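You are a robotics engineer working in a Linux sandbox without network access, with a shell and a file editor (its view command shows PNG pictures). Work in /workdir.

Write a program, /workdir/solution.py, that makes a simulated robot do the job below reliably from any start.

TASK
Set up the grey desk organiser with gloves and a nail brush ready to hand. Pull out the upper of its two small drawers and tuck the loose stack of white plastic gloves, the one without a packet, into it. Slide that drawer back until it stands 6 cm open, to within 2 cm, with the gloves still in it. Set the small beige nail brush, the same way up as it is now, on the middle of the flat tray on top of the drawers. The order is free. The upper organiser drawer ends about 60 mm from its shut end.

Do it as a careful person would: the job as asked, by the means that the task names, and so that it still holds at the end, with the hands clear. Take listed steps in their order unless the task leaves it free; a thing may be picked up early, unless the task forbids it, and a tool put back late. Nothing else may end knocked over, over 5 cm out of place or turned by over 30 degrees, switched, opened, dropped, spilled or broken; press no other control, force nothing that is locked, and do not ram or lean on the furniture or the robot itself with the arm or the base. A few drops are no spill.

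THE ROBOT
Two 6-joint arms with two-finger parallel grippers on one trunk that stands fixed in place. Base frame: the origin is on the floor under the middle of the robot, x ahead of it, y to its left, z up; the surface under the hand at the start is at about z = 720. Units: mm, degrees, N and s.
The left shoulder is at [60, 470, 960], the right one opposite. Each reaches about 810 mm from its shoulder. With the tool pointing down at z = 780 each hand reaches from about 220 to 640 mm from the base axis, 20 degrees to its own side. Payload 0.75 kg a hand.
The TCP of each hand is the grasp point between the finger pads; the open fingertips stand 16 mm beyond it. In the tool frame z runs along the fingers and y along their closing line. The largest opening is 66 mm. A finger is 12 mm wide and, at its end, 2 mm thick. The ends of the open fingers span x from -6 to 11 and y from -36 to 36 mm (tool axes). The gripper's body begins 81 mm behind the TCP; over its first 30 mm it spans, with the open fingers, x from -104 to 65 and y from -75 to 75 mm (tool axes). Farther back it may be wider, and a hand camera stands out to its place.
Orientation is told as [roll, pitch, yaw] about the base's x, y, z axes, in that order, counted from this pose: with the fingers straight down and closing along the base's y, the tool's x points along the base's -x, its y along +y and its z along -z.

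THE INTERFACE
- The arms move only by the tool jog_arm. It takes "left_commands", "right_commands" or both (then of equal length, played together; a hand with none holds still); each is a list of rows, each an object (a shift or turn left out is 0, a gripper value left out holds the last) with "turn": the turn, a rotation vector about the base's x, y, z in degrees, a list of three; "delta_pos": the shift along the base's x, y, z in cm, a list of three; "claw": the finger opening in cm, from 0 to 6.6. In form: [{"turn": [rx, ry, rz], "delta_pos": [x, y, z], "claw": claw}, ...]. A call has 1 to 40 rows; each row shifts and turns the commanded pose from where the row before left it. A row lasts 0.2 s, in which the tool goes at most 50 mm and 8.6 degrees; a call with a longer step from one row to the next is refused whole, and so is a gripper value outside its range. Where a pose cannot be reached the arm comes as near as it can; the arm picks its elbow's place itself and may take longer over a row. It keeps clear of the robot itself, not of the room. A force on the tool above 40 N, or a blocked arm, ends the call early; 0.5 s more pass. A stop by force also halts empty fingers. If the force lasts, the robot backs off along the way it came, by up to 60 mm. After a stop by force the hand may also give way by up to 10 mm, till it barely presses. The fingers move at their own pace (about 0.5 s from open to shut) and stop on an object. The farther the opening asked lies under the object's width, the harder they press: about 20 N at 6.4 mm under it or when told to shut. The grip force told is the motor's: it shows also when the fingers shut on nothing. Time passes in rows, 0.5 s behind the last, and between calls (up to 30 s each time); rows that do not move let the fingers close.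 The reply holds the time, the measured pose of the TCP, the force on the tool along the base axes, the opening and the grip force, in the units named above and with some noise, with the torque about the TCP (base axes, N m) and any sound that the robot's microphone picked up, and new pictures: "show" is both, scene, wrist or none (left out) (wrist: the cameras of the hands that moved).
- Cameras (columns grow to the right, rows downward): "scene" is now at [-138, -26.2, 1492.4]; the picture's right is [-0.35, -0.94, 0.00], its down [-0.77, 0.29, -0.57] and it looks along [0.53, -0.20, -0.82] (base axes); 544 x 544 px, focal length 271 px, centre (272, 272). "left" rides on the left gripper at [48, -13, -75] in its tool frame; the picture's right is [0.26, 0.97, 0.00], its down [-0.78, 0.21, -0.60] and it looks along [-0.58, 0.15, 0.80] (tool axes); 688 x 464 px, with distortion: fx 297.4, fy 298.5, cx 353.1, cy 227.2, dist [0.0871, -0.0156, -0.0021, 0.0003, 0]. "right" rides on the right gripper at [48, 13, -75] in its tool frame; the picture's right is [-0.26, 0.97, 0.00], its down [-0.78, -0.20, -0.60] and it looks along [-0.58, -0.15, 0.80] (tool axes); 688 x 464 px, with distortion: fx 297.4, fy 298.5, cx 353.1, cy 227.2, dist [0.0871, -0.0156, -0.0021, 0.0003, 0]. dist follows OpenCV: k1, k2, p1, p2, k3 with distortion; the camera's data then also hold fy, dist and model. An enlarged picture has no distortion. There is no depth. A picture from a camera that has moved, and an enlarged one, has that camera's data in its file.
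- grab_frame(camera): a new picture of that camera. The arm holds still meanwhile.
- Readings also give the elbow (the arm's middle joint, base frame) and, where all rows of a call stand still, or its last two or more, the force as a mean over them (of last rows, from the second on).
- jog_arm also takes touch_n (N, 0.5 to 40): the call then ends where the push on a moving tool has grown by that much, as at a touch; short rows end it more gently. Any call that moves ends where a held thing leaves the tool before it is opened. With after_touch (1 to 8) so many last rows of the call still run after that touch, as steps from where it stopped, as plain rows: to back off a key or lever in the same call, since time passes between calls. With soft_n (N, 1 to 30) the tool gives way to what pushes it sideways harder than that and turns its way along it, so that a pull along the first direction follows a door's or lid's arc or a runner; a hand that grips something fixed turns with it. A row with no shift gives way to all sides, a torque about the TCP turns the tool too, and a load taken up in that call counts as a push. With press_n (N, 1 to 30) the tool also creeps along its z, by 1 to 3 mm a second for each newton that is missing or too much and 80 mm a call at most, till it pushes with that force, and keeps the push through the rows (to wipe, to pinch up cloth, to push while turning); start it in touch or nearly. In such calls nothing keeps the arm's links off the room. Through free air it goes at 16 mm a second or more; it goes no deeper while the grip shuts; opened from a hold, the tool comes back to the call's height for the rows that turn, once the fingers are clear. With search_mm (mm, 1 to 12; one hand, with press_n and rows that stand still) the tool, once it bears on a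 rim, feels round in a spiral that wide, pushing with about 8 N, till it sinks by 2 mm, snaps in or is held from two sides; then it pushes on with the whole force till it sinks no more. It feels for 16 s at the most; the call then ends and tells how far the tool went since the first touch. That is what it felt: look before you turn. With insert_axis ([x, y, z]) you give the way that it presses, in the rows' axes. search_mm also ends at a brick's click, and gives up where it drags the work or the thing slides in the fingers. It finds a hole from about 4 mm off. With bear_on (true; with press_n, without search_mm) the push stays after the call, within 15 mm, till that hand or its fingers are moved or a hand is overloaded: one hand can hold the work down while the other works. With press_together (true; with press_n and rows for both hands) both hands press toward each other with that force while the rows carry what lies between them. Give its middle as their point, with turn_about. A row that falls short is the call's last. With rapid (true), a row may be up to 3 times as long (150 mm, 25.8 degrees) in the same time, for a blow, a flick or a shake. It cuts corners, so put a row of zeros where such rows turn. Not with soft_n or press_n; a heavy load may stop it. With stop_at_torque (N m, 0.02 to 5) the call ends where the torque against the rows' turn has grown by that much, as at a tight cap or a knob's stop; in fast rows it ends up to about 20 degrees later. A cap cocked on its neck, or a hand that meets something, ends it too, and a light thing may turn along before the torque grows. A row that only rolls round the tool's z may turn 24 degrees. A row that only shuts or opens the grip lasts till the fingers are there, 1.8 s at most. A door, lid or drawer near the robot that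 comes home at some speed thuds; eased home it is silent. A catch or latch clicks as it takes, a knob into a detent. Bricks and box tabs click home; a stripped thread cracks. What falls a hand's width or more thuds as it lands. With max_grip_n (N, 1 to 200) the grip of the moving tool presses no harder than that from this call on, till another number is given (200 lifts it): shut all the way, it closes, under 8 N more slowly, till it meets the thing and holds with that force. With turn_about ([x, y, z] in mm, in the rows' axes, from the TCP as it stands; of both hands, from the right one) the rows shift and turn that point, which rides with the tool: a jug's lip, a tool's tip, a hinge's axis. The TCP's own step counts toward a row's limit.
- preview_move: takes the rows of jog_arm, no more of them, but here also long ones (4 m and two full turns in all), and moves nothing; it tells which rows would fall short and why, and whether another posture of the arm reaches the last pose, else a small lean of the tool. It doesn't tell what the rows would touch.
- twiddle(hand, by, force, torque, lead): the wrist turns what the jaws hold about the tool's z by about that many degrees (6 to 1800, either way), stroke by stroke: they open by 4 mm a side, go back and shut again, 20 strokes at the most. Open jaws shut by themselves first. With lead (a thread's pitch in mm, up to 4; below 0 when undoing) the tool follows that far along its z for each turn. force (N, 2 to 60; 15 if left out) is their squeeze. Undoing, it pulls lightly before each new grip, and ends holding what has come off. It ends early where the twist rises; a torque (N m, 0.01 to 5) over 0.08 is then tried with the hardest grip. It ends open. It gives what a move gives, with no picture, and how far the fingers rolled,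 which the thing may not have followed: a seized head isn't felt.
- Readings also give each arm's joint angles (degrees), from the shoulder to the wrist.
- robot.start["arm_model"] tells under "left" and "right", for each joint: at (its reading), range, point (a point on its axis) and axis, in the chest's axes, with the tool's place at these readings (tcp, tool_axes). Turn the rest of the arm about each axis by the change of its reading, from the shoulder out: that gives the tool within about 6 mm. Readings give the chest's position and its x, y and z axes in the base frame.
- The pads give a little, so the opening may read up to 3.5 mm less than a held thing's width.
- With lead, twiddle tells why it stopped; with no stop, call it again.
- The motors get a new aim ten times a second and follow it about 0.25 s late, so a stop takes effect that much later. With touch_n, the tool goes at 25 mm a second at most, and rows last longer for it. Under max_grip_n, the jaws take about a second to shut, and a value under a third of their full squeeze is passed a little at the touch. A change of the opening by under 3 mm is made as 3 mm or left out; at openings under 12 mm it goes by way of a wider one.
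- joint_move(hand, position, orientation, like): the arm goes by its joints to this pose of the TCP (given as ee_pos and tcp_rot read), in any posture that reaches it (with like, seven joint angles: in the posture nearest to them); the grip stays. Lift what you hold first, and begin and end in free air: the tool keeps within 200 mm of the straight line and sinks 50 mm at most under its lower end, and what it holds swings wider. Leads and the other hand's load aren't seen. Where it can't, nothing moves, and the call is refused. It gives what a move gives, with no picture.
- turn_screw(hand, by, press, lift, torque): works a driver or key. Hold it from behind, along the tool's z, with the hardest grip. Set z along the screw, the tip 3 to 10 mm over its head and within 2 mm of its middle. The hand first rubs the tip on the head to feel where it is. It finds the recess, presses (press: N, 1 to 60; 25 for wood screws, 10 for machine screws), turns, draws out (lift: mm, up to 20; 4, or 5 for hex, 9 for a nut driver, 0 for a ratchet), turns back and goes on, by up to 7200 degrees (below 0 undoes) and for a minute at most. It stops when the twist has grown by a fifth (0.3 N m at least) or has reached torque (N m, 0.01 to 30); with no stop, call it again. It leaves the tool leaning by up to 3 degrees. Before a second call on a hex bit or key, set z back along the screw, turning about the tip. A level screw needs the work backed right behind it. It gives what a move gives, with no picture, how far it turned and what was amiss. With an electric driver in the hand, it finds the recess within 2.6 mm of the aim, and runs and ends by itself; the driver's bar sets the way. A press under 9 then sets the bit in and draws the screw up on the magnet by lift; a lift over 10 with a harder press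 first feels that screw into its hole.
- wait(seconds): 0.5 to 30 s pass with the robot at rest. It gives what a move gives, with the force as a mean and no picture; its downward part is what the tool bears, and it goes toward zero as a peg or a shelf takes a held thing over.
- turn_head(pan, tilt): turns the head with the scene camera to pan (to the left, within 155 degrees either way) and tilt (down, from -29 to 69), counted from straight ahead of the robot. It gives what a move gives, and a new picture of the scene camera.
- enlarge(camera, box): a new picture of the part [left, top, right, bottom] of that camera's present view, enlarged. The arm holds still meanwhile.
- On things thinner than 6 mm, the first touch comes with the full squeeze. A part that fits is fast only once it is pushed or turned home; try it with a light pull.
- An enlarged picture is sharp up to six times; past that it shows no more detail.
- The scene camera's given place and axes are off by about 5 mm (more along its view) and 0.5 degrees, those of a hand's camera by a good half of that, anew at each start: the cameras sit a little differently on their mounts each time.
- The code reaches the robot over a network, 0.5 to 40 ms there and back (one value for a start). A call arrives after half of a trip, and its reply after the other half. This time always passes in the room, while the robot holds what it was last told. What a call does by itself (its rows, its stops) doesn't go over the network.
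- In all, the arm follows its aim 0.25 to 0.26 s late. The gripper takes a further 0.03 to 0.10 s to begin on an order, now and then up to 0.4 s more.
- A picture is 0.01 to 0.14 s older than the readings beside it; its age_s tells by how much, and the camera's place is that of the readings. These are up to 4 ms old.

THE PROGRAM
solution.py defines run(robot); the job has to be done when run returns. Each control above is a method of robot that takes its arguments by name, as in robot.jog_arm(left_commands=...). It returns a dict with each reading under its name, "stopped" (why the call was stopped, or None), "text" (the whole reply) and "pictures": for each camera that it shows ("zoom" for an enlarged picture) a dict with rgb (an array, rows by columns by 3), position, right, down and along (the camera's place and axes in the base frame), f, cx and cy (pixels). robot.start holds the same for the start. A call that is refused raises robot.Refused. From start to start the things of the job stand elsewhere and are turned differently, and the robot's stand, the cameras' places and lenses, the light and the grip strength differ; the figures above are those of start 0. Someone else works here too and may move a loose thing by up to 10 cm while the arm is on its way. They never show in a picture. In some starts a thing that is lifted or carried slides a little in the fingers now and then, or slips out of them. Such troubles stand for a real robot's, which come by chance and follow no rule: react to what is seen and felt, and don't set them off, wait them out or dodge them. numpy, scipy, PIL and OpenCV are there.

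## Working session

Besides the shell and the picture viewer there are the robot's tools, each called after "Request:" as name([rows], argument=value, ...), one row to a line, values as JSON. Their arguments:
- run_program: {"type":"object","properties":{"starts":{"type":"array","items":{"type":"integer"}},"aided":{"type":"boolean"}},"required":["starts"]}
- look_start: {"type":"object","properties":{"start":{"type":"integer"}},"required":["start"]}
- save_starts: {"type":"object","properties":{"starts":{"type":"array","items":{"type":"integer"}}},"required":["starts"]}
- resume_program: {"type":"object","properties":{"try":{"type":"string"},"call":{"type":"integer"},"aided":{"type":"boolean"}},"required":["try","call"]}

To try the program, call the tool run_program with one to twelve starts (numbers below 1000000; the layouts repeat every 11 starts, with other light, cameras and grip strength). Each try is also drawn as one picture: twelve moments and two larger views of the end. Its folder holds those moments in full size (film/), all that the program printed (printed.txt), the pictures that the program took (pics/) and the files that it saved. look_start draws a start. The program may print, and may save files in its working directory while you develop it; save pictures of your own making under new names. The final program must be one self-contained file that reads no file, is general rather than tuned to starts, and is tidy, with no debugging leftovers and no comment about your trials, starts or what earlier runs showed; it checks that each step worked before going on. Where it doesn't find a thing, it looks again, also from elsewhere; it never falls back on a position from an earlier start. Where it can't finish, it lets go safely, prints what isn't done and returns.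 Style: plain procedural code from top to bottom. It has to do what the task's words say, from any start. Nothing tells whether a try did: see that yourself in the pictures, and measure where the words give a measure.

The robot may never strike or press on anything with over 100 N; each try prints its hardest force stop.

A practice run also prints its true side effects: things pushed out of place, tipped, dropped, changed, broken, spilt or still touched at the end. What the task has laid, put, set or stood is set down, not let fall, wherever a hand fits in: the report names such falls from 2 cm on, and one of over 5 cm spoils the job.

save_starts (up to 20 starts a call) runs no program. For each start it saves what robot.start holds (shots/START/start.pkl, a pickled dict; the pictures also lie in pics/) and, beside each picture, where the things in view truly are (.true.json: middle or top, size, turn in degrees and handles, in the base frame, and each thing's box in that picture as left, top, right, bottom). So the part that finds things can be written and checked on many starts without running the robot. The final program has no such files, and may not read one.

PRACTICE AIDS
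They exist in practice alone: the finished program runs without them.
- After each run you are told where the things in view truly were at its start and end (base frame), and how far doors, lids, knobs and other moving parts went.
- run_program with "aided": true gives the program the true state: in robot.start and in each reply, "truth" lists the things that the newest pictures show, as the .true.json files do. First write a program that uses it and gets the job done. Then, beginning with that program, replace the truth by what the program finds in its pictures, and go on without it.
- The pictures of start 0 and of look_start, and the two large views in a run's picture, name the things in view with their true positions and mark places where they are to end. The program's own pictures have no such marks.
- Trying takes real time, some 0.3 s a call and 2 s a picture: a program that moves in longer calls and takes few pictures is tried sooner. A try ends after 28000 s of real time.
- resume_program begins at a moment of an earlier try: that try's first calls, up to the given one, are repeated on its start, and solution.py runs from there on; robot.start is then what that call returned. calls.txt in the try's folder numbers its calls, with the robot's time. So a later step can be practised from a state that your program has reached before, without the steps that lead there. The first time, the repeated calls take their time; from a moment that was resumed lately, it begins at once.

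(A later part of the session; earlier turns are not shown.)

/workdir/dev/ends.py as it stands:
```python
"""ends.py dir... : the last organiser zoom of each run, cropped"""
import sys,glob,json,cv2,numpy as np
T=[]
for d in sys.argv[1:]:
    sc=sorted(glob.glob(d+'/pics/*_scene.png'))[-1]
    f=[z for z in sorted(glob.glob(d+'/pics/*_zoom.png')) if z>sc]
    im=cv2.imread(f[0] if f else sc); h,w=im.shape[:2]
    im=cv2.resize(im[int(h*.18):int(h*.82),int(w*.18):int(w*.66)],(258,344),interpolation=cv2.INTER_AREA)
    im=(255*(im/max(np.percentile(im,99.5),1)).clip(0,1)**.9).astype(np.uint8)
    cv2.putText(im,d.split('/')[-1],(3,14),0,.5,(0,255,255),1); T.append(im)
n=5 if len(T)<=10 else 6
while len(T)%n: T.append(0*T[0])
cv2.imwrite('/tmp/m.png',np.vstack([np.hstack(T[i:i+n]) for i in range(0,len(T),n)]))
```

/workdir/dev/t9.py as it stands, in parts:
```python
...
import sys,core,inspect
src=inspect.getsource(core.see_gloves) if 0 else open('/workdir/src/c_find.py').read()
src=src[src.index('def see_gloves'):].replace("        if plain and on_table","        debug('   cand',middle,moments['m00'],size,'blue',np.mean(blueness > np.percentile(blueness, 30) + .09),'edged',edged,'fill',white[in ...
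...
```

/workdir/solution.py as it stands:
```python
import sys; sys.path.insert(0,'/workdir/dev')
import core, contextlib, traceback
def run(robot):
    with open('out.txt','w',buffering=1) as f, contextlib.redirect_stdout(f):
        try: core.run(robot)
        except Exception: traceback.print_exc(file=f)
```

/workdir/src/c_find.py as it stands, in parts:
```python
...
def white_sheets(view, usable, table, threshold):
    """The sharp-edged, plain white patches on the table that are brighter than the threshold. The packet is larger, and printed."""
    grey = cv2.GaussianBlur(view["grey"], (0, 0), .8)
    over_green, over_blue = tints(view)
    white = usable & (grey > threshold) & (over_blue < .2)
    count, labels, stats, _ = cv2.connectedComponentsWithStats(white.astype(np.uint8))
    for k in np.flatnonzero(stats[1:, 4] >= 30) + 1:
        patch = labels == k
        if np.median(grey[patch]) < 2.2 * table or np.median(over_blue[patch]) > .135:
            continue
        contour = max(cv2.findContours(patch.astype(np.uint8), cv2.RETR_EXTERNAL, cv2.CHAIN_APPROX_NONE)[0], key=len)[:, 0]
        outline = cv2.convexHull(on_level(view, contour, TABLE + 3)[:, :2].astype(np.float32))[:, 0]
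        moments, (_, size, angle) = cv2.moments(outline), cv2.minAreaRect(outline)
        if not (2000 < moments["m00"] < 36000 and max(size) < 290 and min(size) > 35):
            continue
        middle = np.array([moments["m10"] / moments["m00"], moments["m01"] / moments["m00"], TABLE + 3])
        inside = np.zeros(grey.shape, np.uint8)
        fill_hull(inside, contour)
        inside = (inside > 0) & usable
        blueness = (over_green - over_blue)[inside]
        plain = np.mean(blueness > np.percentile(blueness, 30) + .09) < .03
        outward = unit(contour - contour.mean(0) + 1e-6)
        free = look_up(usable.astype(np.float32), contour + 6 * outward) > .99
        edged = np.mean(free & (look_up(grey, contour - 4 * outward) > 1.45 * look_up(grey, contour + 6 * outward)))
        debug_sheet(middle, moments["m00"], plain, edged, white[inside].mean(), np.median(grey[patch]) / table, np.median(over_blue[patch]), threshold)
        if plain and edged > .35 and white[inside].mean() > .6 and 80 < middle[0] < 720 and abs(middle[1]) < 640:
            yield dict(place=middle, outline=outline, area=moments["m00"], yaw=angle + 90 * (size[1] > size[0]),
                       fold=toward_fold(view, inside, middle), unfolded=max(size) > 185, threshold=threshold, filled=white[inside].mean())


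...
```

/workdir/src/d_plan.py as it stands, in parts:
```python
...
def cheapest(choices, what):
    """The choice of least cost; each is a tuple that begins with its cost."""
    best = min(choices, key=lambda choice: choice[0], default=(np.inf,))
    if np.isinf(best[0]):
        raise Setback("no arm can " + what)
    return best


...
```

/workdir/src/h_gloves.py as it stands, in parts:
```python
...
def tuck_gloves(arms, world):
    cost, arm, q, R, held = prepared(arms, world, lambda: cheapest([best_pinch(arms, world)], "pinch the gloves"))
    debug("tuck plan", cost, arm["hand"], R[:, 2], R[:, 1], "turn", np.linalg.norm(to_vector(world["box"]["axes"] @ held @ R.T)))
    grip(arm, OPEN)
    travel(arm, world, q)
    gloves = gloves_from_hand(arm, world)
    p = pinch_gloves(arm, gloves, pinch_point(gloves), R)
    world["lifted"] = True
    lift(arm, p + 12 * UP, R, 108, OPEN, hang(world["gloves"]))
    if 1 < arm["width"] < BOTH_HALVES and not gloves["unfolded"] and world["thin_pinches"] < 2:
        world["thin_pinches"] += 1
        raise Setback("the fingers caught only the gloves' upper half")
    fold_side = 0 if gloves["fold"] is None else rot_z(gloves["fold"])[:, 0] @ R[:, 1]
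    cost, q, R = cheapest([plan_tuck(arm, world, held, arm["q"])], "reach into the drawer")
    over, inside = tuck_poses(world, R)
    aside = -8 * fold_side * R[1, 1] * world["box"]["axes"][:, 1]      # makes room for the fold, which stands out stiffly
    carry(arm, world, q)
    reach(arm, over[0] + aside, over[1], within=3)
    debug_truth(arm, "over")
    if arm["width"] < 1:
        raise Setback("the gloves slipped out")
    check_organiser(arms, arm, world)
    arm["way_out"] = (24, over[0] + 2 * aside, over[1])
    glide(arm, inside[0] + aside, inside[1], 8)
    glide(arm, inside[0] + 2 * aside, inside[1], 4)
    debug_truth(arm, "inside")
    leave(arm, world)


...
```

View /tmp/m.png

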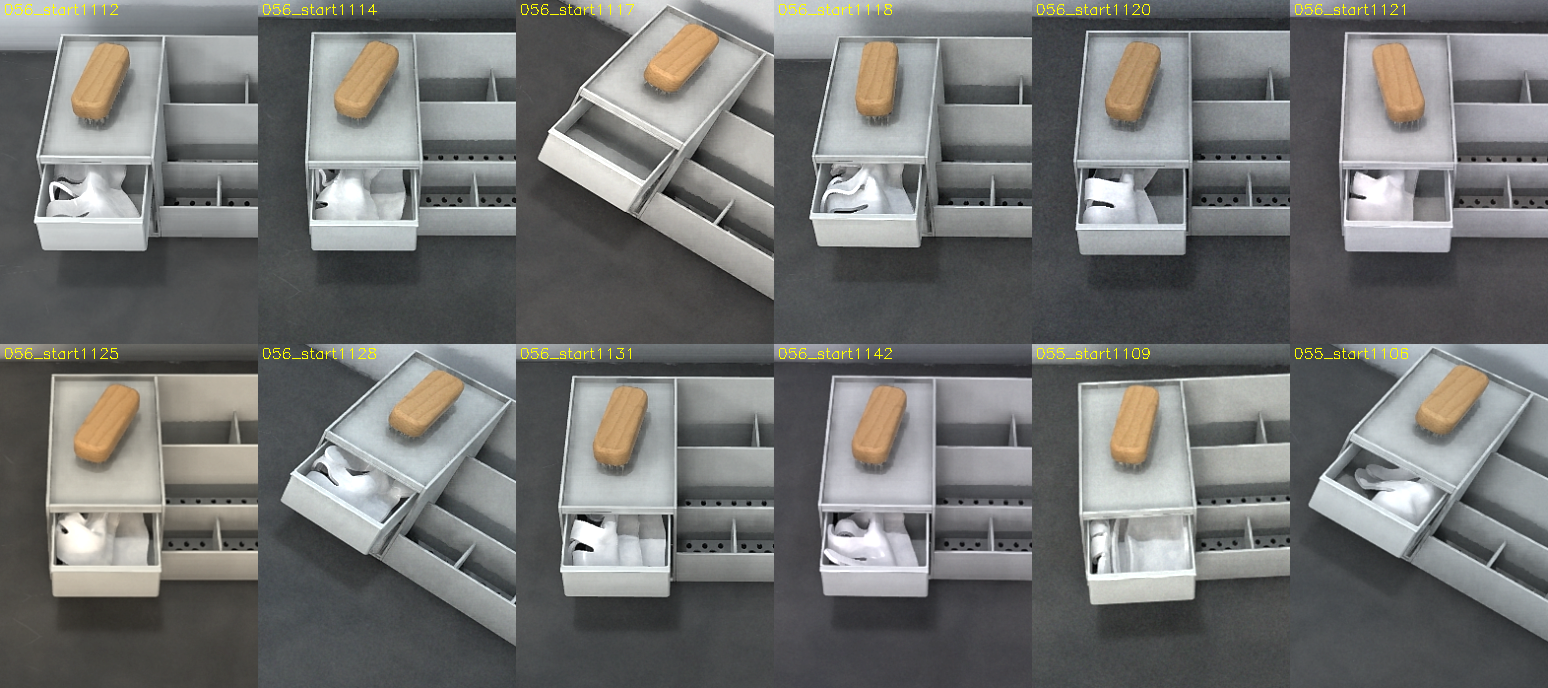

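```bash
cd /workdir && cat dev/build.py && python dev/build.py && wc solution.py && grep -n -i "debug\|open(\|pickle\|import \|truth\|start[0-9]\|trial" solution.py; python - <<'EOF'
import ast,re,collections
s=open('/workdir/solution.py').read(); t=ast.parse(s)
names=collections.Counter(n.id for n in ast.walk(t) if isinstance(n,ast.Name) and isinstance(n.ctx,ast.Load))
top=[]
for n in t.body:
    if isinstance(n,(ast.FunctionDef,ast.ClassDef)): top.append(n.name)
    elif isinstance(n,ast.Assign): top+= [m.id for m in ast.walk(n) if isinstance(m,ast.Name) and isinstance(m.ctx,ast.Store)]
print('unused top', [n for n in top if not names[n]]); print('dups',[n for n,c in collections.Counter(top).items() if c>1])
import builtins
for f in t.body:
    if isinstance(f,ast.FunctionDef):
        st={m.id for m in ast.walk(f) if isinstance(m,ast.Name) and isinstance(m.ctx,ast.Store)}
        args={a.arg for m in ast.walk(f) if isinstance(m,ast.arguments) for a in m.args+([m.kwarg] if m.kwarg else [])+([m.vararg] if m.vararg else [])}
        inner={m.name for m in ast.walk(f) if isinstance(m,ast.FunctionDef)}|{m.name for m in ast.walk(f) if isinstance(m,ast.ExceptHandler)}
        ld={m.id for m in ast.walk(f) if isinstance(m,ast.Name) and isinstance(m.ctx,ast.Load)}
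        un=(st|args)-ld-{'_'}
        if un: print(f.name,'unused',un)
        miss=ld-st-args-inner-set(top)-set(dir(builtins))-{'np','cv2','map_coordinates','least_squares','Rotation'}
        if miss: print(f.name,'UNDEFINED',miss)
print(max(len(l) for l in s.splitlines()))
EOF
```

```text
import glob,re
head='''"""Put the nail brush on the organiser's tray and the loose gloves into its upper drawer, and leave that drawer 6 cm open.

The head camera finds the things. Each arm is calibrated on views of the organiser before it works, and
every step is followed by a new look that decides the next one. Units: mm, degrees, N.
"""
'''
text=''.join(open(f).read() for f in sorted(glob.glob('/workdir/src/[a-y]_*.py')))
text=''.join(l for l in text.splitlines(True) if not re.match(r'\s*debug\w*\(',l))
text=re.sub(r'\n{4,}','\n\n\n',text)
assert 'debug' not in text
open('/workdir/solution.py','w').write(head+text)
print(len(text.splitlines()),'lines')
1909 lines
 1914 12223 93785 solution.py
6:import cv2
7:import numpy as np
8:from scipy.ndimage import map_coordinates
9:from scipy.optimize import least_squares
10:from scipy.spatial.transform import Rotation
unused top ['run']
dups []
white_sheets unused {'count'}
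move_brush unused {'cost'}
pull_by_lip unused {'cost'}
stroke unused {'cost'}
drag_gloves unused {'cost'}
tuck_gloves unused {'cost'}
set_drawer unused {'robot'}
154
```

```bash
cd /workdir && cat src/b_see.py
```

```text
# ---------------------------------------------------------------- pictures

def make_view(picture):
    """A picture without distortion, with its camera matrix K, axes R and place C."""
    K = np.array([[picture["f"], 0, picture["cx"]], [0, picture.get("fy", picture["f"]), picture["cy"]], [0, 0, 1.]])
    rgb = picture["rgb"]
    if np.any(picture.get("dist", 0)):
        rgb = cv2.undistort(rgb, K, np.array(picture["dist"], float))
    U, _, V = np.linalg.svd(np.column_stack([picture["right"], picture["down"], picture["along"]]))
    grey = rgb.astype(np.float32).mean(2)
    return dict(rgb=rgb, grey=grey, K=K, R=U @ V, C=np.array(picture["position"], float), hidden=np.zeros(grey.shape, bool))


def project(K, R, C, points):
    X = (points - C) @ R
    return X[..., :2] / np.maximum(X[..., 2:], 1e-3) * [K[0, 0], K[1, 1]] + K[:2, 2]


def rays(K, R, pixels):
    pixels = np.asarray(pixels, float)
    return np.concatenate([(pixels - K[:2, 2]) / [K[0, 0], K[1, 1]], np.ones(pixels.shape[:-1] + (1,))], -1) @ R.T


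def pixels_of(view, points):
    return project(view["K"], view["R"], view["C"], np.asarray(points, float))


def on_level(view, pixels, z):
    """Where the pixels' rays meet the level z."""
    D = rays(view["K"], view["R"], pixels)
    return view["C"] + D * (z - view["C"][2]) / np.minimum(D[..., 2:], -1e-3)


def look_up(image, pixels):
    return map_coordinates(image, [pixels[..., 1].ravel(), pixels[..., 0].ravel()], order=1, cval=0).reshape(pixels.shape[:-1])


def edge_strength(view, sigma, pixels, normals, contrast):
    """How well the picture shows an edge with this normal; contrast tells the brighter side, if not 0."""
    if ("slope", sigma) not in view:
        smooth = cv2.GaussianBlur(np.sqrt(view["grey"] + 4), (0, 0), sigma)
        view["slope", sigma] = [cv2.Sobel(smooth, cv2.CV_32F, dx, 1 - dx) * sigma / 8 for dx in (1, 0)]
    gx, gy = (look_up(slope, pixels) for slope in view["slope", sigma])
    along = gx * normals[..., 0] + gy * normals[..., 1]
    across = np.abs(gy * normals[..., 0] - gx * normals[..., 1])
    return np.where(contrast == 0, np.abs(along), along * np.sign(contrast)) - 1.5 * across


def nearest_edges(view, sigma, pixels, normals, contrast, span):
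    """For each pixel, how far along its normal the best edge lies, and that edge's weight."""
    s = np.arange(-span, span + .01, .5)
    S = edge_strength(view, sigma, pixels[:, None] + s[None, :, None] * normals[:, None], normals[:, None], contrast[:, None])
    peak = np.zeros_like(S, bool)
    peak[:, 1:-1] = (S[:, 1:-1] >= S[:, :-2]) & (S[:, 1:-1] > S[:, 2:]) & (S[:, 1:-1] > .06)
    value = np.where(peak, S * np.exp(-.5 * (s / (.6 * span)) ** 2), 0)
    i, k = np.arange(len(pixels)), np.clip(value.argmax(1), 1, len(s) - 2)
    before, at, after = S[i, k - 1], S[i, k], S[i, k + 1]
    offset = s[k] + .5 * np.clip(.5 * (before - after) / np.minimum(before - 2 * at + after, -1e-6), -1, 1)
    return offset, np.where(value.max(1) > 0, np.clip(at / .6, 0, 1), 0)


def edge_normals(K, R, C, points, directions):
    d = project(K, R, C, points + directions) - project(K, R, C, points)
    return unit(np.stack([-d[..., 1], d[..., 0]], -1) + 1e-9)


def jacobian(residual, x):
    r = residual(x)
    return r, np.stack([(residual(x + 1e-3 * e) - r) / 1e-3 for e in np.eye(len(x))], 1)


def fill_hull(mask, pixels):
    cv2.fillConvexPoly(mask, cv2.convexHull(np.clip(pixels, -4000, 4000).astype(np.int32)), 1)


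def drawn_hull(view, pixels):
    """The mask of what the view shows within the hull of these pixels."""
    mask = np.zeros(view["grey"].shape, np.uint8)
    fill_hull(mask, np.round(pixels))
    return (mask > 0) & ~view["hidden"]


# ---------------------------------------------------------------- the hand cameras

def nominal_lens_axes(hand):
    along = unit(np.array([-.5765, -SIDE[hand] * .1527, .8027]))
    right = np.array([-SIDE[hand] * .256, .9667, 0])
    right = unit(right - along * (right @ along))
    return np.column_stack([right, np.cross(along, right), along])


def nominal_lens_place(hand):
    return np.array([48., SIDE[hand] * 12.6, -74.8])


def lens_place_by_fingers(arm, views):
    """The camera's place in the tool frame, from the outline of the dark, open fingers against the brightest of these views."""
    points, directions, inside = [], [], []
    for s in (1, -1):
        y = OPEN / 2
        outline = (((9.5, y, 14), (-.2, y, 14.1), 10, .2, .8), ((-.2, y, 14.1), (-9.4, y, -30), 12, .05, .4),
                   ((9.5, y + 1, 14), (15.7, y + 12.7, -15), 16, .05, .8))
        for a, b, count, first, last in outline:
            a, b = np.multiply(a, [1, s, 1]), np.multiply(b, [1, s, 1])
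            points += list(a + np.linspace(first, last, count)[:, None] * (b - a))
            directions += [unit(b - a)] * count
            inside += [(2, s * (y + 3), -5)] * count
    points, directions, inside = np.array(points), np.array(directions), np.array(inside)
    K, R, nominal = views[0]["K"], arm["lens_axes"], nominal_lens_place(arm["hand"])
    brightest, normals = dict(grey=np.max([view["grey"] for view in views], 0)), edge_normals(K, R, nominal, points, directions)
    contrast = -np.sign(((project(K, R, nominal, inside) - project(K, R, nominal, points)) * normals).sum(1))
    tried = nominal + np.stack(np.meshgrid(*[np.arange(-9, 9.1, .75)] * 3), -1).reshape(-1, 1, 3)
    C = tried[np.clip(edge_strength(brightest, 2., project(K, R, tried, points), normals, contrast), 0, 1.2).sum(1).argmax(), 0]
    for span in (4, 3):
        pixels = project(K, R, C, points)
        offset, weight = nearest_edges(brightest, 1.3, pixels, normals, contrast, span)
        target = (pixels * normals).sum(1) + offset
        C = least_squares(lambda c: weight * ((project(K, R, c, points) * normals).sum(1) - target), C, loss="soft_l1").x
    return C


def finger_mask(view, arm):
    mask = np.zeros(view["grey"].shape, np.uint8)
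    blade = [(9.5, 0, 14), (9.5, 1.5, 14), (-.2, 0, 14), (-.2, 1.5, 14), (-16, 0, -60), (-16, 32, -60), (25, 32, -60), (25, 0, -60)]
    root = [(22, 0, -22), (22, 32, -22), (36, 0, -45), (36, 32, -45), (10, 0, -70), (10, 32, -70)]
    for s in (1, -1):
        for part in (blade, root):
            points = (np.array(part, float) + [0, arm["width"] / 2, 0]) * [1, s, 1]
            fill_hull(mask, project(view["K"], arm["lens_axes"], arm["lens"], points))
    mask[[0, -1]] = mask[:, [0, -1]] = 1
    mask[view["grey"] == 0] = 1
    return cv2.dilate(mask, np.ones((9, 9), np.uint8)) > 0


def place_camera(view, arm):
    p, R = true_pose(arm, view["q"])
    view.update(R=R @ arm["lens_axes"], C=p + R @ arm["lens"])


def hand_view(arm):
    """A new picture from a hand, with the camera where the calibration puts it."""
    take_readings(arm, arm["robot"].wait(seconds=.5))
    view = make_view(arm["robot"].grab_frame(camera=arm["hand"])["pictures"][arm["hand"]])
    view.update(q=arm["q"], hidden=finger_mask(view, arm))
    place_camera(view, arm)
    return view


# ---------------------------------------------------------------- the organiser
# Its frame: origin on the table under the middle of the drawer fronts; u inward, v to the left, w up.

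LIP_DEPTH, LIP_HEIGHT = 5.8, 100.3
DRAWER_FLOOR, DRAWER_RIM, DRAWER_HALF = 58., 100.8, 46.5
TRAY_MIDDLE = np.array([92., 0., 106.])


def organiser_model(opening):
    """The organiser as convex blocks: their face normals, face offsets and edges."""
    f = -opening
    boxes = [(0, 184, -55, -52, 0, 113), (0, 184, 52, 55, 0, 113), (181, 184, -231, 55, 0, 113), (0, 184, -231, 55, 0, 3),
             (0, 184, -53, 53, 104, 106), (0, 3, -53, 53, 105, 113), (1, 184, -53, 53, 53.5, 56.2), (1, 184, -53, 53, 2, 5.2),
             (0, 3, -230, -54, 0, 43.5), (51, 54, -229, -54, 0, 54.5), (107.3, 110.3, -229, -54, 0, 83.3),
             (1, 51, -115.3, -112.3, 0, 41), (1, 51, -173.9, -170.9, 0, 41),
             (0, 176, -48.5, 48.5, 5, 49.8), (-LIP_DEPTH, 1, -48.5, 48.5, 48, 50.6),
             (f, f + 2, -48.5, 48.5, 56, DRAWER_RIM), (f, f + 176, -48.5, 48.5, 56, DRAWER_FLOOR),
             (f, f + 176, -48.5, -DRAWER_HALF, 56, DRAWER_RIM), (f, f + 176, DRAWER_HALF, 48.5, 56, DRAWER_RIM),
             (f - LIP_DEPTH, f + 1, -48.5, 48.5, 99, 101.6)]
    sloped = [(0, 17, -231, -228, 0, 45, 54.5), (17, 184, -231, -228, 0, 54.5, 113)]
    u0, u1, v0, v1, w0, front_top, back_top = np.array([b + b[-1:] for b in boxes] + sloped, float).T
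    slope = (back_top - front_top) / (u1 - u0)
    normals = np.tile(np.array([(-1, 0, 0), (1, 0, 0), (0, -1, 0), (0, 1, 0), (0, 0, -1), (0, 0, 1.)]), (len(u0), 1, 1))
    normals[:, 5, 0] = -slope
    corners = np.stack([np.c_[u, v, w] for u, top in ((u0, front_top), (u1, back_top)) for v in (v0, v1) for w in (w0, top)], 1)
    pairs = [(i, i | bit) for i in range(8) for bit in (1, 2, 4) if not i & bit]
    return normals, np.c_[-u0, u1, -v0, v1, -w0, front_top - slope * u0], corners[:, pairs].reshape(-1, 2, 3)


def cast(model, C, D):
    """How far each ray goes till it meets the model, and the block and the face that it meets."""
    normals, offsets, _ = model
    slant = (D @ normals.reshape(-1, 3).T).reshape(len(D), -1, 6)
    slant = np.where(np.abs(slant) < 1e-9, 1e-9, slant)
    t = (offsets - normals @ C) / slant
    entries = np.where(slant < 0, t, -np.inf)
    near, far = entries.max(2), np.where(slant > 0, t, np.inf).min(2)
    near = np.where((near < far) & (near > 0), near, np.inf)
    i, k = np.arange(len(D)), near.argmin(1)
    return near[i, k], k, entries[i, k].argmax(1)


def shade(model, C, D):
    """The brightness to expect along each ray: 0 for the table, NaN for what lies beyond it."""
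    t, block, face = cast(model, C, D)
    free, top = np.isinf(t), face == 5
    u, v, w = (C + D * np.where(free, -C[2] / np.minimum(D[:, 2], -1e-3), t)[:, None]).T
    light = np.where(top, 1., .74)
    pocket = (v < -54.9) & (v > -230) & (u > 1) & (u < 183) & ~top
    below_rim = model[1][block, 5] - u * model[0][block, 5, 0] - w
    light[pocket] = np.clip(.88 - below_rim[pocket] / 30, .5, 1)
    light[(v < -54.9) & (w < 4) & top] = .35
    light[(np.abs(v) < 46.1) & (u < 1) & (np.abs(w - DRAWER_FLOOR) < 1) & top] = .7
    light[(np.abs(v) < 52.5) & (u > .5) & (w < 104.1)] = .25
    return np.where(free, np.where((u < 205) & (np.abs(v) < 700), 0., np.nan), light)


def visible_edges(view, R, C, model, spacing=7):
    """Points on the model's edges that should show from the camera R, C, with the edges' direction and contrast."""
    K, edges = view["K"], model[2]
    spans, middles = edges[:, 1] - edges[:, 0], edges.mean(1) - C
    seen_length = np.linalg.norm(np.cross(spans, unit(middles)), axis=1) * K[0, 0] / np.linalg.norm(middles, axis=1)
    counts = np.where(np.linalg.norm(spans, axis=1) > 8, np.ceil(seen_length / spacing), 0).astype(int)
    edge = np.repeat(np.arange(len(edges)), counts)
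    points = edges[edge, 0] + np.concatenate([(np.arange(n) + .5) / max(n, 1) for n in counts])[:, None] * spans[edge]
    pixels = project(K, R, C, points)
    keep = ((points - C) @ R[:, 2] > 20) & (pixels > 6).all(1) & (pixels < np.array(view["grey"].shape[::-1]) - 7).all(1)
    keep[keep] = ~view["hidden"][pixels[keep, 1].astype(int), pixels[keep, 0].astype(int)]
    if keep.any():
        keep[keep] = cast(model, C, unit(points[keep] - C))[0] > np.linalg.norm(points[keep] - C, axis=1) - .3
    if not keep.any():
        return np.zeros((0, 3)), np.zeros((0, 3)), np.zeros(0)
    points, pixels, directions = points[keep], pixels[keep], unit(spans[edge[keep]])
    normals = edge_normals(K, R, C, points, directions)
    aside = np.maximum(.6 * K[0, 0] / np.linalg.norm(points - C, axis=1), .8)[:, None] * normals
    ahead, behind = (shade(model, C, unit(rays(K, R, pixels + s * aside))) for s in (1, -1))
    contrast = np.nan_to_num(ahead - behind)
    shown = np.flatnonzero((np.abs(contrast) > .2) | (np.isnan(ahead) != np.isnan(behind)))
    key = np.c_[np.round(pixels / 3), np.round(np.abs(normals[:, 0]) * 4), np.sign(contrast * normals.sum(1))]
    shown = shown[np.unique(key[shown], axis=0, return_index=True)[1]]
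    return points[shown], directions[shown], contrast[shown]


def edge_score(view, sigma, pixels, normals, contrast):
    """The share, 0 to 1, of the expected edges that the picture shows."""
    full = .12 + 1.2 * contrast ** 2
    size = np.array(view["grey"].shape[::-1])
    inside = np.clip(pixels, 0, size - 1).astype(int)
    unseen = (pixels < 0).any(-1) | (pixels >= size).any(-1) | view["hidden"][inside[..., 1], inside[..., 0]]
    strength = np.clip(edge_strength(view, sigma, pixels, normals, contrast), 0, full)
    return np.where(unseen, .25 * full, strength).sum(-1) / full.sum(-1)


def camera_candidates(view, R, C, model, degrees, mm):
    """A few camera poses, within degrees and mm of R, C, from which the model matches the picture well."""
    points, directions, contrast = visible_edges(view, R, C, model, 12)
    if len(points) < 10:
        return [(R, C)]
    K, middle, random = view["K"], points.mean(0), np.random.default_rng(0)
    normals, distance = edge_normals(K, R, C, points, directions), np.linalg.norm(C - middle)

    def poses(G):      # columns: a turn of the camera (3), an orbit round the model (2), a step back (1)
        orbit = from_vector(G[:, 3:4] * R[:, 0] + G[:, 4:5] * R[:, 1])
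        return orbit @ R @ from_vector(G[:, :3]), middle + (orbit @ (C - middle)) * (1 + G[:, 5:] / distance)

    def scores(G, sigma):
        axes, places = poses(G)
        return edge_score(view, sigma, project(K, axes, places[:, None], points), normals[None], contrast[None])

    swing_angle = np.degrees(mm / distance)
    steps = np.arange(-degrees - swing_angle, degrees + swing_angle + .01, .9)
    turns = np.stack(np.meshgrid(steps, steps, [-degrees / 2, 0, degrees / 2]), -1).reshape(-1, 3)
    G = np.c_[turns, np.zeros_like(turns)]
    score = scores(G, 3.5)
    spread = np.array([.6, .6, degrees / 3, swing_angle / 2, swing_angle / 2, mm / 2])
    for sigma, scale in ((3.5, 1), (3.5, .7), (2., .5), (2., .35), (2., .2)):
        best = G[np.argsort(-score)[:25]]
        G = np.vstack([best, np.repeat(best, 20, 0) + random.normal(size=(20 * len(best), 6)) * spread * scale])
        score = scores(G, sigma)
    chosen = []
    for i in np.argsort(-score)[:120]:
        if len(chosen) < 4 and all(np.abs((G[i] - G[j]) / spread).max() > .7 for j in chosen):
            chosen.append(i)
    return list(zip(*poses(G[chosen])))


def refine_camera(view, R, C, model, prior=(15., 6.)):
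    """Pull the camera pose till the model's edges lie on the picture's."""
    K, R0, C0, stiffness = view["K"], R, C, 1 / np.repeat(prior, 3) ** 2
    for k, (sigma, span) in enumerate(((2., 7), (2., 5), (1.3, 4), (1.3, 3), (1.3, 2))):
        if k % 2 == 0:
            points, directions, contrast = visible_edges(view, R, C, model)
        if len(points) < 30:
            return dict(score=0.)
        pixels, normals = project(K, R, C, points), edge_normals(K, R, C, points, directions)
        offset, weight = nearest_edges(view, sigma, pixels, normals, contrast, span)
        target = (pixels * normals).sum(1) + offset
        for _ in range(3):
            r, J = jacobian(lambda x: (project(K, from_vector(x[3:]) @ R, C + x[:3], points) * normals).sum(1) - target, np.zeros(6))
            w = weight * (.3 + np.abs(contrast)) / (1 + (3 * r / span) ** 2) / (span / 2) ** 2
            information = J.T @ (J * w[:, None]) + np.diag(stiffness)
            x = -np.linalg.solve(information, J.T @ (w * r) + stiffness * np.r_[C - C0, to_vector(R @ R0.T)])
            R, C = from_vector(x[3:]) @ R, C + x[:3]
    return dict(R=R, C=C, cov=np.linalg.inv(information), score=edge_score(view, 1.3, project(K, R, C, points), normals, contrast))


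def fit_organiser(view, box, opening, degrees, mm):
    """The camera's pose in the organiser's frame, searched round where the organiser box is thought to be."""
    model = organiser_model(opening)
    candidates = camera_candidates(view, box["axes"].T @ view["R"], box["axes"].T @ (view["C"] - box["origin"]), model, degrees, mm)
    return max((refine_camera(view, R, C, model) for R, C in candidates), key=lambda fit: fit["score"])


def at(box, u, v, w):
    return box["origin"] + box["axes"] @ np.array([u, v, w], float)


def calibrate(arm):
    """Fit the joints' offsets, the base's shift and the camera's mounting to the arm's sightings of the organiser.

    Returns the misfit of each sighting, in standard deviations."""
    hand, nominal = arm["hand"], nominal_lens_axes(arm["hand"])

    def misfits(x):
        errors = []
        for view, fit, box in arm["sightings"]:
            p, R = forward(hand, view["q"] + x[:6])
            R, C = box["axes"].T @ R @ from_vector(x[9:]) @ nominal, box["axes"].T @ (p + x[6:9] + R @ arm["lens"] - box["origin"])
            root = np.linalg.cholesky(np.linalg.inv(9 * fit["cov"] + np.diag([1., 1., 1., .04, .04, .04])))
            errors.append(root.T @ np.r_[fit["C"] - C, to_vector(fit["R"] @ R.T)])
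        return np.array(errors)

    x, spread = np.zeros(12), np.array([.8, .5, .4, 2., 2., 3.5, 12., 12., 6., .35, .35, .35])
    for loss in ("linear", "soft_l1"):
        arm["lens"] = lens_place_by_fingers(arm, [view for view, _, _ in arm["sightings"]])
        x = least_squares(lambda x: np.r_[x / spread, misfits(x).ravel()], x, loss=loss, f_scale=1.5).x
        arm.update(offsets=x[:6], shift=x[6:9], lens_axes=from_vector(x[9:]) @ nominal)
    return np.abs(misfits(x)).max(1)
```

```bash
cd /workdir && python - <<'EOF'
import re
for p in ('src/f_brush.py','src/g_drawer.py','src/h_gloves.py'):
    s=open(p).read()
    s,n=re.subn(r'^    cost, (arm, .* = prepared\()',r'    _, \1',s,flags=re.M)
    s,m=re.subn(r'(debug\("\w+ plan", )cost,',r'\1_,',s)
    s=s.replace('    cost, q, R = cheapest([plan_tuck','    _, q, R = cheapest([plan_tuck')
    print(p,n,m); open(p,'w').write(s)
s=open('src/c_find.py').read()
old='    count, labels, stats, _ = cv2.connectedComponentsWithStats(white.astype(np.uint8))'
assert s.count(old)==1
open('src/c_find.py','w').write(s.replace(old,old.replace('count,','_,')))
EOF
python dev/build.py && cp solution.py dev/built_057.py && python -c "import ast;ast.parse(open('/workdir/solution.py').read())" && grep -n "prepared(" solution.py
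```

```text
src/f_brush.py 1 1
src/g_drawer.py 2 2
src/h_gloves.py 2 2
1909 lines
1267:def prepared(arms, world, choose):
1503:    _, arm, grasp, target = prepared(arms, world, lambda: plan_brush(arms, world))
1556:    _, arm, q, R = prepared(arms, world, lambda: plan_lip(arms, world))
1612:    _, arm, q, (over, beside, end, clear, above) = prepared(arms, world, lambda: plan_stroke(arms, world, poses_for))
1770:    _, arm, q, R, point, shift = prepared(arms, world, lambda: plan_drag(arms, world))
1782:    _, arm, q, R, held = prepared(arms, world, lambda: cheapest([best_pinch(arms, world)], "pinch the gloves"))
```

Request:
run_program(starts=[172,173,174,175,176,177,178,179,180,181,182])

```text
start 172: the program ran to its end; ended at 328 s after 238 calls; force stops 0; side effects: none; picture: runs/057_start172/film.png
truly, at the start (base frame, mm): upper organiser drawer middle [651.0, 138.0, 789.0], slid to 0.0 (shut 0.0, open 145.0); loose stack of plastic gloves middle [329.0, -143.0, 723.0], its own corners [[272.0, -76.0, 722.0], [270.0, -209.0, 723.0], [409.0, -199.0, 723.0], [389.0, -68.0, 722.0]], 100% lying open; nail brush middle [581.0, 253.0, 737.0], turned 22.0 degrees; top tray of the organiser top [656.0, 138.0, 826.0], turned -90.0 degrees
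truly, at the end (base frame, mm): upper organiser drawer middle [587.0, 139.0, 789.0], slid to 65.9 (shut 0.0, open 145.0); loose stack of plastic gloves middle [565.0, 146.0, 792.0], its own corners [[511.0, 107.0, 782.0], [512.0, 114.0, 785.0], [640.0, 125.0, 785.0], [628.0, 106.0, 782.0]], 71% lying open; upper drawer top [588.0, 139.0, 778.0], turned -91.0 degrees; nail brush middle [657.0, 138.0, 843.0], turned -13.0 degrees; top tray of the organiser top [658.0, 138.0, 826.0], turned -91.0 degrees
truly, parts that move: upper organiser drawer slides from 0 (shut) to 145 (open) mm: 0 at the start, 0 to 145 on the way, 65.9 at the end; lower organiser drawer slides from 0 (shut) to 145 (open) mm: 0 at the start, 0 to 0.3 on the way, 0.3 at the end
Setback: the left arm was stopped: stopped in row 6 (left hand): the held thing left the tool; the commanded pose is now the measured one
Done.

start 173: the program ran to its end; ended at 457 s after 311 calls; force stops 0; side effects: none; picture: runs/057_start173/film.png
truly, at the start (base frame, mm): upper organiser drawer middle [545.0, -139.0, 789.0], slid to 0.0 (shut 0.0, open 145.0); loose stack of plastic gloves middle [279.0, -343.0, 723.0], its own corners [[222.0, -276.0, 722.0], [220.0, -409.0, 723.0], [359.0, -399.0, 723.0], [339.0, -268.0, 722.0]], 100% lying open; nail brush middle [275.0, -73.0, 737.0], turned -4.0 degrees; top tray of the organiser top [550.0, -139.0, 826.0], turned -90.0 degrees; lower organiser drawer middle [545.0, -139.0, 739.0], slid to 0.0 (shut 0.0, open 145.0); desk organiser middle [550.0, -227.0, 776.0], turned -90.0 degrees; packet of large gloves middle [461.0, 342.0, 723.0], its own corners [[347.0, 250.0, 721.0], [463.0, 255.0, 720.0], [463.0, 430.0, 720.0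], [349.0, 434.0, 726.0]], 75% lying open
truly, at the end (base frame, mm): upper organiser drawer middle [487.0, -139.0, 789.0], slid to 60.0 (shut 0.0, open 145.0); loose stack of plastic gloves middle [472.0, -132.0, 789.0], its own corners [[449.0, -127.0, 782.0], [405.0, -155.0, 794.0], [543.0, -147.0, 785.0], [540.0, -181.0, 782.0]], 74% lying open; upper drawer top [488.0, -139.0, 778.0], turned -90.0 degrees; nail brush middle [557.0, -141.0, 843.0], turned 12.0 degrees; top tray of the organiser top [552.0, -139.0, 826.0], turned -90.0 degrees
truly, parts that move: upper organiser drawer slides from 0 (shut) to 145 (open) mm: 0 at the start, 0 to 141.6 on the way, 60 at the end; lower organiser drawer slides from 0 (shut) to 145 (open) mm: 0 at the start, 0 to 0.3 on the way, 0.3 at the end
Setback: the right arm was stopped: stopped in row 8 (right hand): the held thing left the tool; the commanded pose is now the measured one
Setback: the brush lies otherwise than it seemed
Done.

start 174: the program ran to its end; ended at 347 s after 246 calls; force stops 0; side effects: none; picture: runs/057_start174/film.png
truly, at the start (base frame, mm): upper organiser drawer middle [545.0, 44.0, 789.0], slid to 0.0 (shut 0.0, open 145.0); loose stack of plastic gloves middle [279.0, -293.0, 723.0], its own corners [[222.0, -226.0, 722.0], [220.0, -359.0, 723.0], [359.0, -349.0, 723.0], [339.0, -218.0, 722.0]], 100% lying open; nail brush middle [269.0, 247.0, 737.0], turned 175.0 degrees; top tray of the organiser top [550.0, 44.0, 826.0], turned -90.0 degrees; desk organiser middle [550.0, -44.0, 776.0], turned -90.0 degrees; lower organiser drawer middle [545.0, 44.0, 739.0], slid to 0.0 (shut 0.0, open 145.0)
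truly, at the end (base frame, mm): upper organiser drawer middle [484.0, 43.0, 789.0], slid to 63.3 (shut 0.0, open 145.0); loose stack of plastic gloves middle [457.0, 52.0, 791.0], its own corners [[400.0, 32.0, 789.0], [416.0, -1.0, 782.0], [536.0, 21.0, 783.0], [515.0, 29.0, 782.0]], 68% lying open; upper drawer top [485.0, 43.0, 778.0], turned -90.0 degrees; nail brush middle [560.0, 41.0, 843.0], turned 148.0 degrees; top tray of the organiser top [552.0, 43.0, 826.0], turned -90.0 degrees
truly, parts that move: upper organiser drawer slides from 0 (shut) to 145 (open) mm: 0 at the start, 0 to 145 on the way, 63.3 at the end; lower organiser drawer slides from 0 (shut) to 145 (open) mm: 0 at the start, 0 to 0.3 on the way, 0.3 at the end
Setback: the left arm was stopped: stopped in row 10 (left hand): the held thing left the tool; the commanded pose is now the measured one
Setback: the brush lies otherwise than it seemed
Setback: the left hand found nothing to bear on
Done.

start 175: the program ran to its end; ended at 223 s after 160 calls; force stops 0; side effects: none; picture: runs/057_start175/film.png
truly, at the start (base frame, mm): upper organiser drawer middle [545.0, -17.0, 789.0], slid to 0.0 (shut 0.0, open 145.0); loose stack of plastic gloves middle [279.0, -343.0, 723.0], its own corners [[222.0, -276.0, 722.0], [220.0, -409.0, 723.0], [359.0, -399.0, 723.0], [339.0, -268.0, 722.0]], 100% lying open; nail brush middle [240.0, 20.0, 737.0], turned 154.0 degrees; top tray of the organiser top [550.0, -17.0, 826.0], turned -90.0 degrees
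truly, at the end (base frame, mm): upper organiser drawer middle [486.0, -17.0, 789.0], slid to 60.6 (shut 0.0, open 145.0); loose stack of plastic gloves middle [470.0, -9.0, 790.0], its own corners [[421.0, -62.0, 787.0], [409.0, -37.0, 785.0], [545.0, -18.0, 786.0], [537.0, -51.0, 782.0]], 77% lying open; upper drawer top [487.0, -17.0, 778.0], turned -90.0 degrees; nail brush middle [554.0, -15.0, 843.0], turned 12.0 degrees; top tray of the organiser top [551.0, -17.0, 826.0], turned -90.0 degrees
truly, parts that move: upper organiser drawer slides from 0 (shut) to 145 (open) mm: 0 at the start, 0 to 143.2 on the way, 60.6 at the end; lower organiser drawer slides from 0 (shut) to 145 (open) mm: 0 at the start, 0 to 0.2 on the way, 0.2 at the end
Done.

start 176: the program ran to its end; ended at 310 s after 202 calls; force stops 0; side effects: none; picture: runs/057_start176/film.png
truly, at the start (base frame, mm): upper organiser drawer middle [545.0, -163.0, 789.0], slid to 0.0 (shut 0.0, open 145.0); loose stack of plastic gloves middle [279.0, -293.0, 723.0], its own corners [[222.0, -226.0, 722.0], [220.0, -359.0, 723.0], [359.0, -349.0, 723.0], [339.0, -218.0, 722.0]], 100% lying open; nail brush middle [415.0, 83.0, 737.0], turned 172.0 degrees; top tray of the organiser top [550.0, -163.0, 826.0], turned -90.0 degrees; lower organiser drawer middle [545.0, -163.0, 739.0], slid to 0.0 (shut 0.0, open 145.0); desk organiser middle [550.0, -251.0, 776.0], turned -90.0 degrees
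truly, at the end (base frame, mm): upper organiser drawer middle [489.0, -163.0, 789.0], slid to 58.0 (shut 0.0, open 145.0); loose stack of plastic gloves middle [471.0, -147.0, 791.0], its own corners [[426.0, -180.0, 782.0], [407.0, -182.0, 792.0], [542.0, -180.0, 784.0], [542.0, -163.0, 782.0]], 63% lying open; upper drawer top [490.0, -163.0, 778.0], turned -90.0 degrees; nail brush middle [553.0, -164.0, 843.0], turned -1.0 degrees; top tray of the organiser top [552.0, -163.0, 826.0], turned -90.0 degrees
truly, parts that move: upper organiser drawer slides from 0 (shut) to 145 (open) mm: 0 at the start, 0 to 145 on the way, 58 at the end; lower organiser drawer slides from 0 (shut) to 145 (open) mm: 0 at the start, 0 to 0.8 on the way, 0.8 at the end
Done.

start 177: the program ran to its end; ended at 309 s after 226 calls; force stops 0; side effects: none; picture: runs/057_start177/film.png
truly, at the start (base frame, mm): upper organiser drawer middle [642.0, 138.0, 789.0], slid to 0.0 (shut 0.0, open 145.0); loose stack of plastic gloves middle [329.0, -143.0, 723.0], its own corners [[272.0, -76.0, 722.0], [270.0, -209.0, 723.0], [409.0, -199.0, 723.0], [389.0, -68.0, 722.0]], 100% lying open; nail brush middle [365.0, 195.0, 737.0], turned -160.0 degrees; top tray of the organiser top [647.0, 138.0, 826.0], turned -90.0 degrees
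truly, at the end (base frame, mm): upper organiser drawer middle [579.0, 139.0, 789.0], slid to 65.4 (shut 0.0, open 145.0); loose stack of plastic gloves middle [558.0, 143.0, 790.0], its own corners [[510.0, 95.0, 782.0], [495.0, 127.0, 788.0], [632.0, 112.0, 785.0], [627.0, 105.0, 782.0]], 74% lying open; upper drawer top [580.0, 139.0, 778.0], turned -91.0 degrees; nail brush middle [649.0, 140.0, 843.0], turned -12.0 degrees; top tray of the organiser top [649.0, 138.0, 826.0], turned -91.0 degrees
truly, parts that move: upper organiser drawer slides from 0 (shut) to 145 (open) mm: 0 at the start, 0 to 145 on the way, 65.4 at the end; lower organiser drawer slides from 0 (shut) to 145 (open) mm: 0 at the start, 0 to 0.2 on the way, 0.2 at the end
Done.

start 178: the program ran to its end; ended at 230 s after 163 calls; force stops 0; side effects: none; picture: runs/057_start178/film.png
truly, at the start (base frame, mm): upper organiser drawer middle [595.0, -122.0, 789.0], slid to 0.0 (shut 0.0, open 145.0); loose stack of plastic gloves middle [329.0, -293.0, 723.0], its own corners [[272.0, -226.0, 722.0], [270.0, -359.0, 723.0], [409.0, -349.0, 723.0], [389.0, -218.0, 722.0]], 100% lying open; nail brush middle [327.0, -42.0, 737.0], turned 59.0 degrees; top tray of the organiser top [600.0, -122.0, 826.0], turned -90.0 degrees; packet of large gloves middle [511.0, 392.0, 723.0], its own corners [[397.0, 300.0, 721.0], [513.0, 305.0, 720.0], [513.0, 480.0, 720.0], [399.0, 484.0, 726.0]], 75% lying open
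truly, at the end (base frame, mm): upper organiser drawer middle [538.0, -122.0, 789.0], slid to 58.5 (shut 0.0, open 145.0); loose stack of plastic gloves middle [521.0, -116.0, 789.0], its own corners [[473.0, -166.0, 800.0], [460.0, -146.0, 787.0], [597.0, -125.0, 785.0], [587.0, -165.0, 783.0]], 84% lying open; upper drawer top [539.0, -122.0, 778.0], turned -90.0 degrees; nail brush middle [598.0, -121.0, 843.0], turned 13.0 degrees; top tray of the organiser top [602.0, -122.0, 826.0], turned -90.0 degrees
truly, parts that move: upper organiser drawer slides from 0 (shut) to 145 (open) mm: 0 at the start, 0 to 145 on the way, 58.5 at the end; lower organiser drawer slides from 0 (shut) to 145 (open) mm: 0 at the start, 0 to 0.2 on the way, 0.2 at the end
Done.

start 179: the program ran to its end; ended at 242 s after 170 calls; force stops 0; side effects: none; picture: runs/057_start179/film.png
truly, at the start (base frame, mm): upper organiser drawer middle [545.0, -15.0, 789.0], slid to 0.0 (shut 0.0, open 145.0); loose stack of plastic gloves middle [279.0, -393.0, 723.0], its own corners [[222.0, -326.0, 722.0], [220.0, -459.0, 723.0], [359.0, -449.0, 723.0], [339.0, -318.0, 722.0]], 100% lying open; nail brush middle [245.0, 206.0, 737.0], turned -19.0 degrees; top tray of the organiser top [550.0, -15.0, 826.0], turned -90.0 degrees; desk organiser middle [550.0, -103.0, 776.0], turned -90.0 degrees; lower organiser drawer middle [545.0, -15.0, 739.0], slid to 0.0 (shut 0.0, open 145.0); packet of large gloves middle [461.0, 292.0, 723.0], its own corners [[347.0, 200.0, 721.0], [463.0, 205.0, 720.0], [463.0, 380.0, 720.0], [349.0, 384.0, 726.0]], 75% lying open
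truly, at the end (base frame, mm): upper organiser drawer middle [487.0, -15.0, 789.0], slid to 58.3 (shut 0.0, open 145.0); loose stack of plastic gloves middle [473.0, -6.0, 792.0], its own corners [[430.0, -59.0, 782.0], [407.0, -25.0, 786.0], [542.0, -37.0, 789.0], [540.0, -22.0, 782.0]], 70% lying open; upper drawer top [488.0, -15.0, 778.0], turned -90.0 degrees; nail brush middle [551.0, -16.0, 843.0], turned 155.0 degrees; top tray of the organiser top [551.0, -15.0, 826.0], turned -90.0 degrees
truly, parts that move: upper organiser drawer slides from 0 (shut) to 145 (open) mm: 0 at the start, 0 to 145 on the way, 58.3 at the end; lower organiser drawer slides from 0 (shut) to 145 (open) mm: 0 at the start, 0 to 0.4 on the way, 0.3 at the end
Done.

start 180: the program ran to its end; ended at 207 s after 149 calls; force stops 0; side effects: none; picture: runs/057_start180/film.png
truly, at the start (base frame, mm): upper organiser drawer middle [545.0, -211.0, 789.0], slid to 0.0 (shut 0.0, open 145.0); loose stack of plastic gloves middle [279.0, -393.0, 723.0], its own corners [[222.0, -326.0, 722.0], [220.0, -459.0, 723.0], [359.0, -449.0, 723.0], [339.0, -318.0, 722.0]], 100% lying open; nail brush middle [474.0, -49.0, 737.0], turned 95.0 degrees; top tray of the organiser top [550.0, -211.0, 826.0], turned -90.0 degrees; desk organiser middle [550.0, -299.0, 776.0], turned -90.0 degrees; lower organiser drawer middle [545.0, -211.0, 739.0], slid to 0.0 (shut 0.0, open 145.0); packet of large gloves middle [461.0, 292.0, 723.0], its own corners [[347.0, 200.0, 721.0], [463.0, 205.0, 720.0], [463.0, 380.0, 720.0], [349.0, 384.0, 726.0]], 75% lying open
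truly, at the end (base frame, mm): upper organiser drawer middle [487.0, -211.0, 789.0], slid to 59.7 (shut 0.0, open 145.0); loose stack of plastic gloves middle [467.0, -201.0, 791.0], its own corners [[406.0, -236.0, 782.0], [415.0, -240.0, 803.0], [540.0, -225.0, 787.0], [521.0, -245.0, 782.0]], 67% lying open; upper drawer top [488.0, -211.0, 778.0], turned -90.0 degrees; nail brush middle [558.0, -213.0, 843.0], turned 0.0 degrees; top tray of the organiser top [552.0, -212.0, 826.0], turned -90.0 degrees
truly, parts that move: upper organiser drawer slides from 0 (shut) to 145 (open) mm: 0 at the start, 0 to 143.5 on the way, 59.7 at the end; lower organiser drawer slides from 0 (shut) to 145 (open) mm: 0 at the start, 0 to 0.4 on the way, 0.4 at the end
Done.

start 181: the program ran to its end; ended at 212 s after 158 calls; force stops 0; side effects: none; picture: runs/057_start181/film.png
truly, at the start (base frame, mm): upper organiser drawer middle [595.0, -189.0, 789.0], slid to 0.0 (shut 0.0, open 145.0); loose stack of plastic gloves middle [329.0, -393.0, 723.0], its own corners [[272.0, -326.0, 722.0], [270.0, -459.0, 723.0], [409.0, -449.0, 723.0], [389.0, -318.0, 722.0]], 100% lying open; nail brush middle [456.0, 75.0, 737.0], turned -81.0 degrees; top tray of the organiser top [600.0, -189.0, 826.0], turned -90.0 degrees; desk organiser middle [600.0, -277.0, 776.0], turned -90.0 degrees
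truly, at the end (base frame, mm): upper organiser drawer middle [538.0, -188.0, 789.0], slid to 57.5 (shut 0.0, open 145.0); loose stack of plastic gloves middle [521.0, -175.0, 792.0], its own corners [[474.0, -230.0, 782.0], [460.0, -191.0, 786.0], [593.0, -193.0, 782.0], [544.0, -172.0, 781.0]], 64% lying open; upper drawer top [539.0, -188.0, 778.0], turned -90.0 degrees; nail brush middle [610.0, -186.0, 843.0], turned 180.0 degrees; top tray of the organiser top [600.0, -188.0, 826.0], turned -90.0 degrees
truly, parts that move: upper organiser drawer slides from 0 (shut) to 145 (open) mm: 0 at the start, 0 to 145 on the way, 57.5 at the end; lower organiser drawer slides from 0 (shut) to 145 (open) mm: 0 at the start, 0 to 0 on the way, 0 at the end
Done.

start 182: the program ran to its end; ended at 257 s after 174 calls; force stops 0; side effects: none; picture: runs/057_start182/film.png
truly, at the start (base frame, mm): upper organiser drawer middle [579.0, -525.0, 789.0], slid to 0.0 (shut 0.0, open 145.0); loose stack of plastic gloves middle [132.0, -475.0, 723.0], its own corners [[139.0, -388.0, 722.0], [43.0, -479.0, 723.0], [149.0, -571.0, 723.0], [227.0, -465.0, 722.0]], 100% lying open; nail brush middle [426.0, -303.0, 737.0], turned 139.0 degrees; top tray of the organiser top [582.0, -528.0, 826.0], turned -135.0 degrees
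truly, at the end (base frame, mm): upper organiser drawer middle [534.0, -481.0, 789.0], slid to 60.0 (shut 0.0, open 145.0); loose stack of plastic gloves middle [535.0, -459.0, 792.0], its own corners [[527.0, -412.0, 782.0], [473.0, -426.0, 782.0], [559.0, -532.0, 782.0], [599.0, -499.0, 782.0]], 56% lying open; upper drawer top [535.0, -482.0, 778.0], turned -135.0 degrees; nail brush middle [580.0, -528.0, 843.0], turned 135.0 degrees; top tray of the organiser top [580.0, -527.0, 826.0], turned -135.0 degrees
truly, parts that move: upper organiser drawer slides from 0 (shut) to 145 (open) mm: 0 at the start, 0 to 145 on the way, 60 at the end; lower organiser drawer slides from 0 (shut) to 145 (open) mm: 0 at the start, 0 to 0.2 on the way, 0.2 at the end
Done.
```

```bash
cd /workdir; python dev/ends.py runs/057_*; cat runs/057_start174/calls.txt | cut -c1-160 | sed -n 25,75p
```

```text
25 36.2 s grab_frame
26 39.5 s joint_move
27 41.6 s joint_move
28 42.6 s wait
29 42.6 s grab_frame
30 45.5 s jog_arm
31 47.6 s joint_move
32 49.6 s joint_move
33 50.7 s wait
34 50.7 s grab_frame
35 52.3 s jog_arm
36 53.4 s wait
37 53.4 s grab_frame
38 54.8 s jog_arm
39 56.7 s jog_arm
40 57.9 s jog_arm
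41 58.9 s wait
42 58.9 s grab_frame
43 61.2 s jog_arm
44 64.3 s jog_arm
45 66.0 s joint_move
46 67.6 s joint_move
47 68.7 s turn_head
48 68.8 s enlarge
49 71.8 s enlarge
50 72.7 s enlarge
51 77.3 s jog_arm
52 78.8 s joint_move
53 80.2 s joint_move
54 81.2 s wait
55 81.2 s grab_frame
56 86.6 s jog_arm
57 87.7 s joint_move
58 88.8 s wait
59 88.8 s grab_frame
60 90.5 s jog_arm
61 91.5 s wait
62 91.5 s grab_frame
63 93.1 s jog_arm
64 95.0 s jog_arm
65 96.2 s jog_arm
66 97.2 s wait
67 97.2 s grab_frame
68 99.5 s jog_arm
69 102.5 s jog_arm
70 103.7 s jog_arm
71 104.6 s jog_arm
72 106.0 s jog_arm
73 107.3 s jog_arm
74 108.1 s jog_arm
75 108.8 s jog_arm
```

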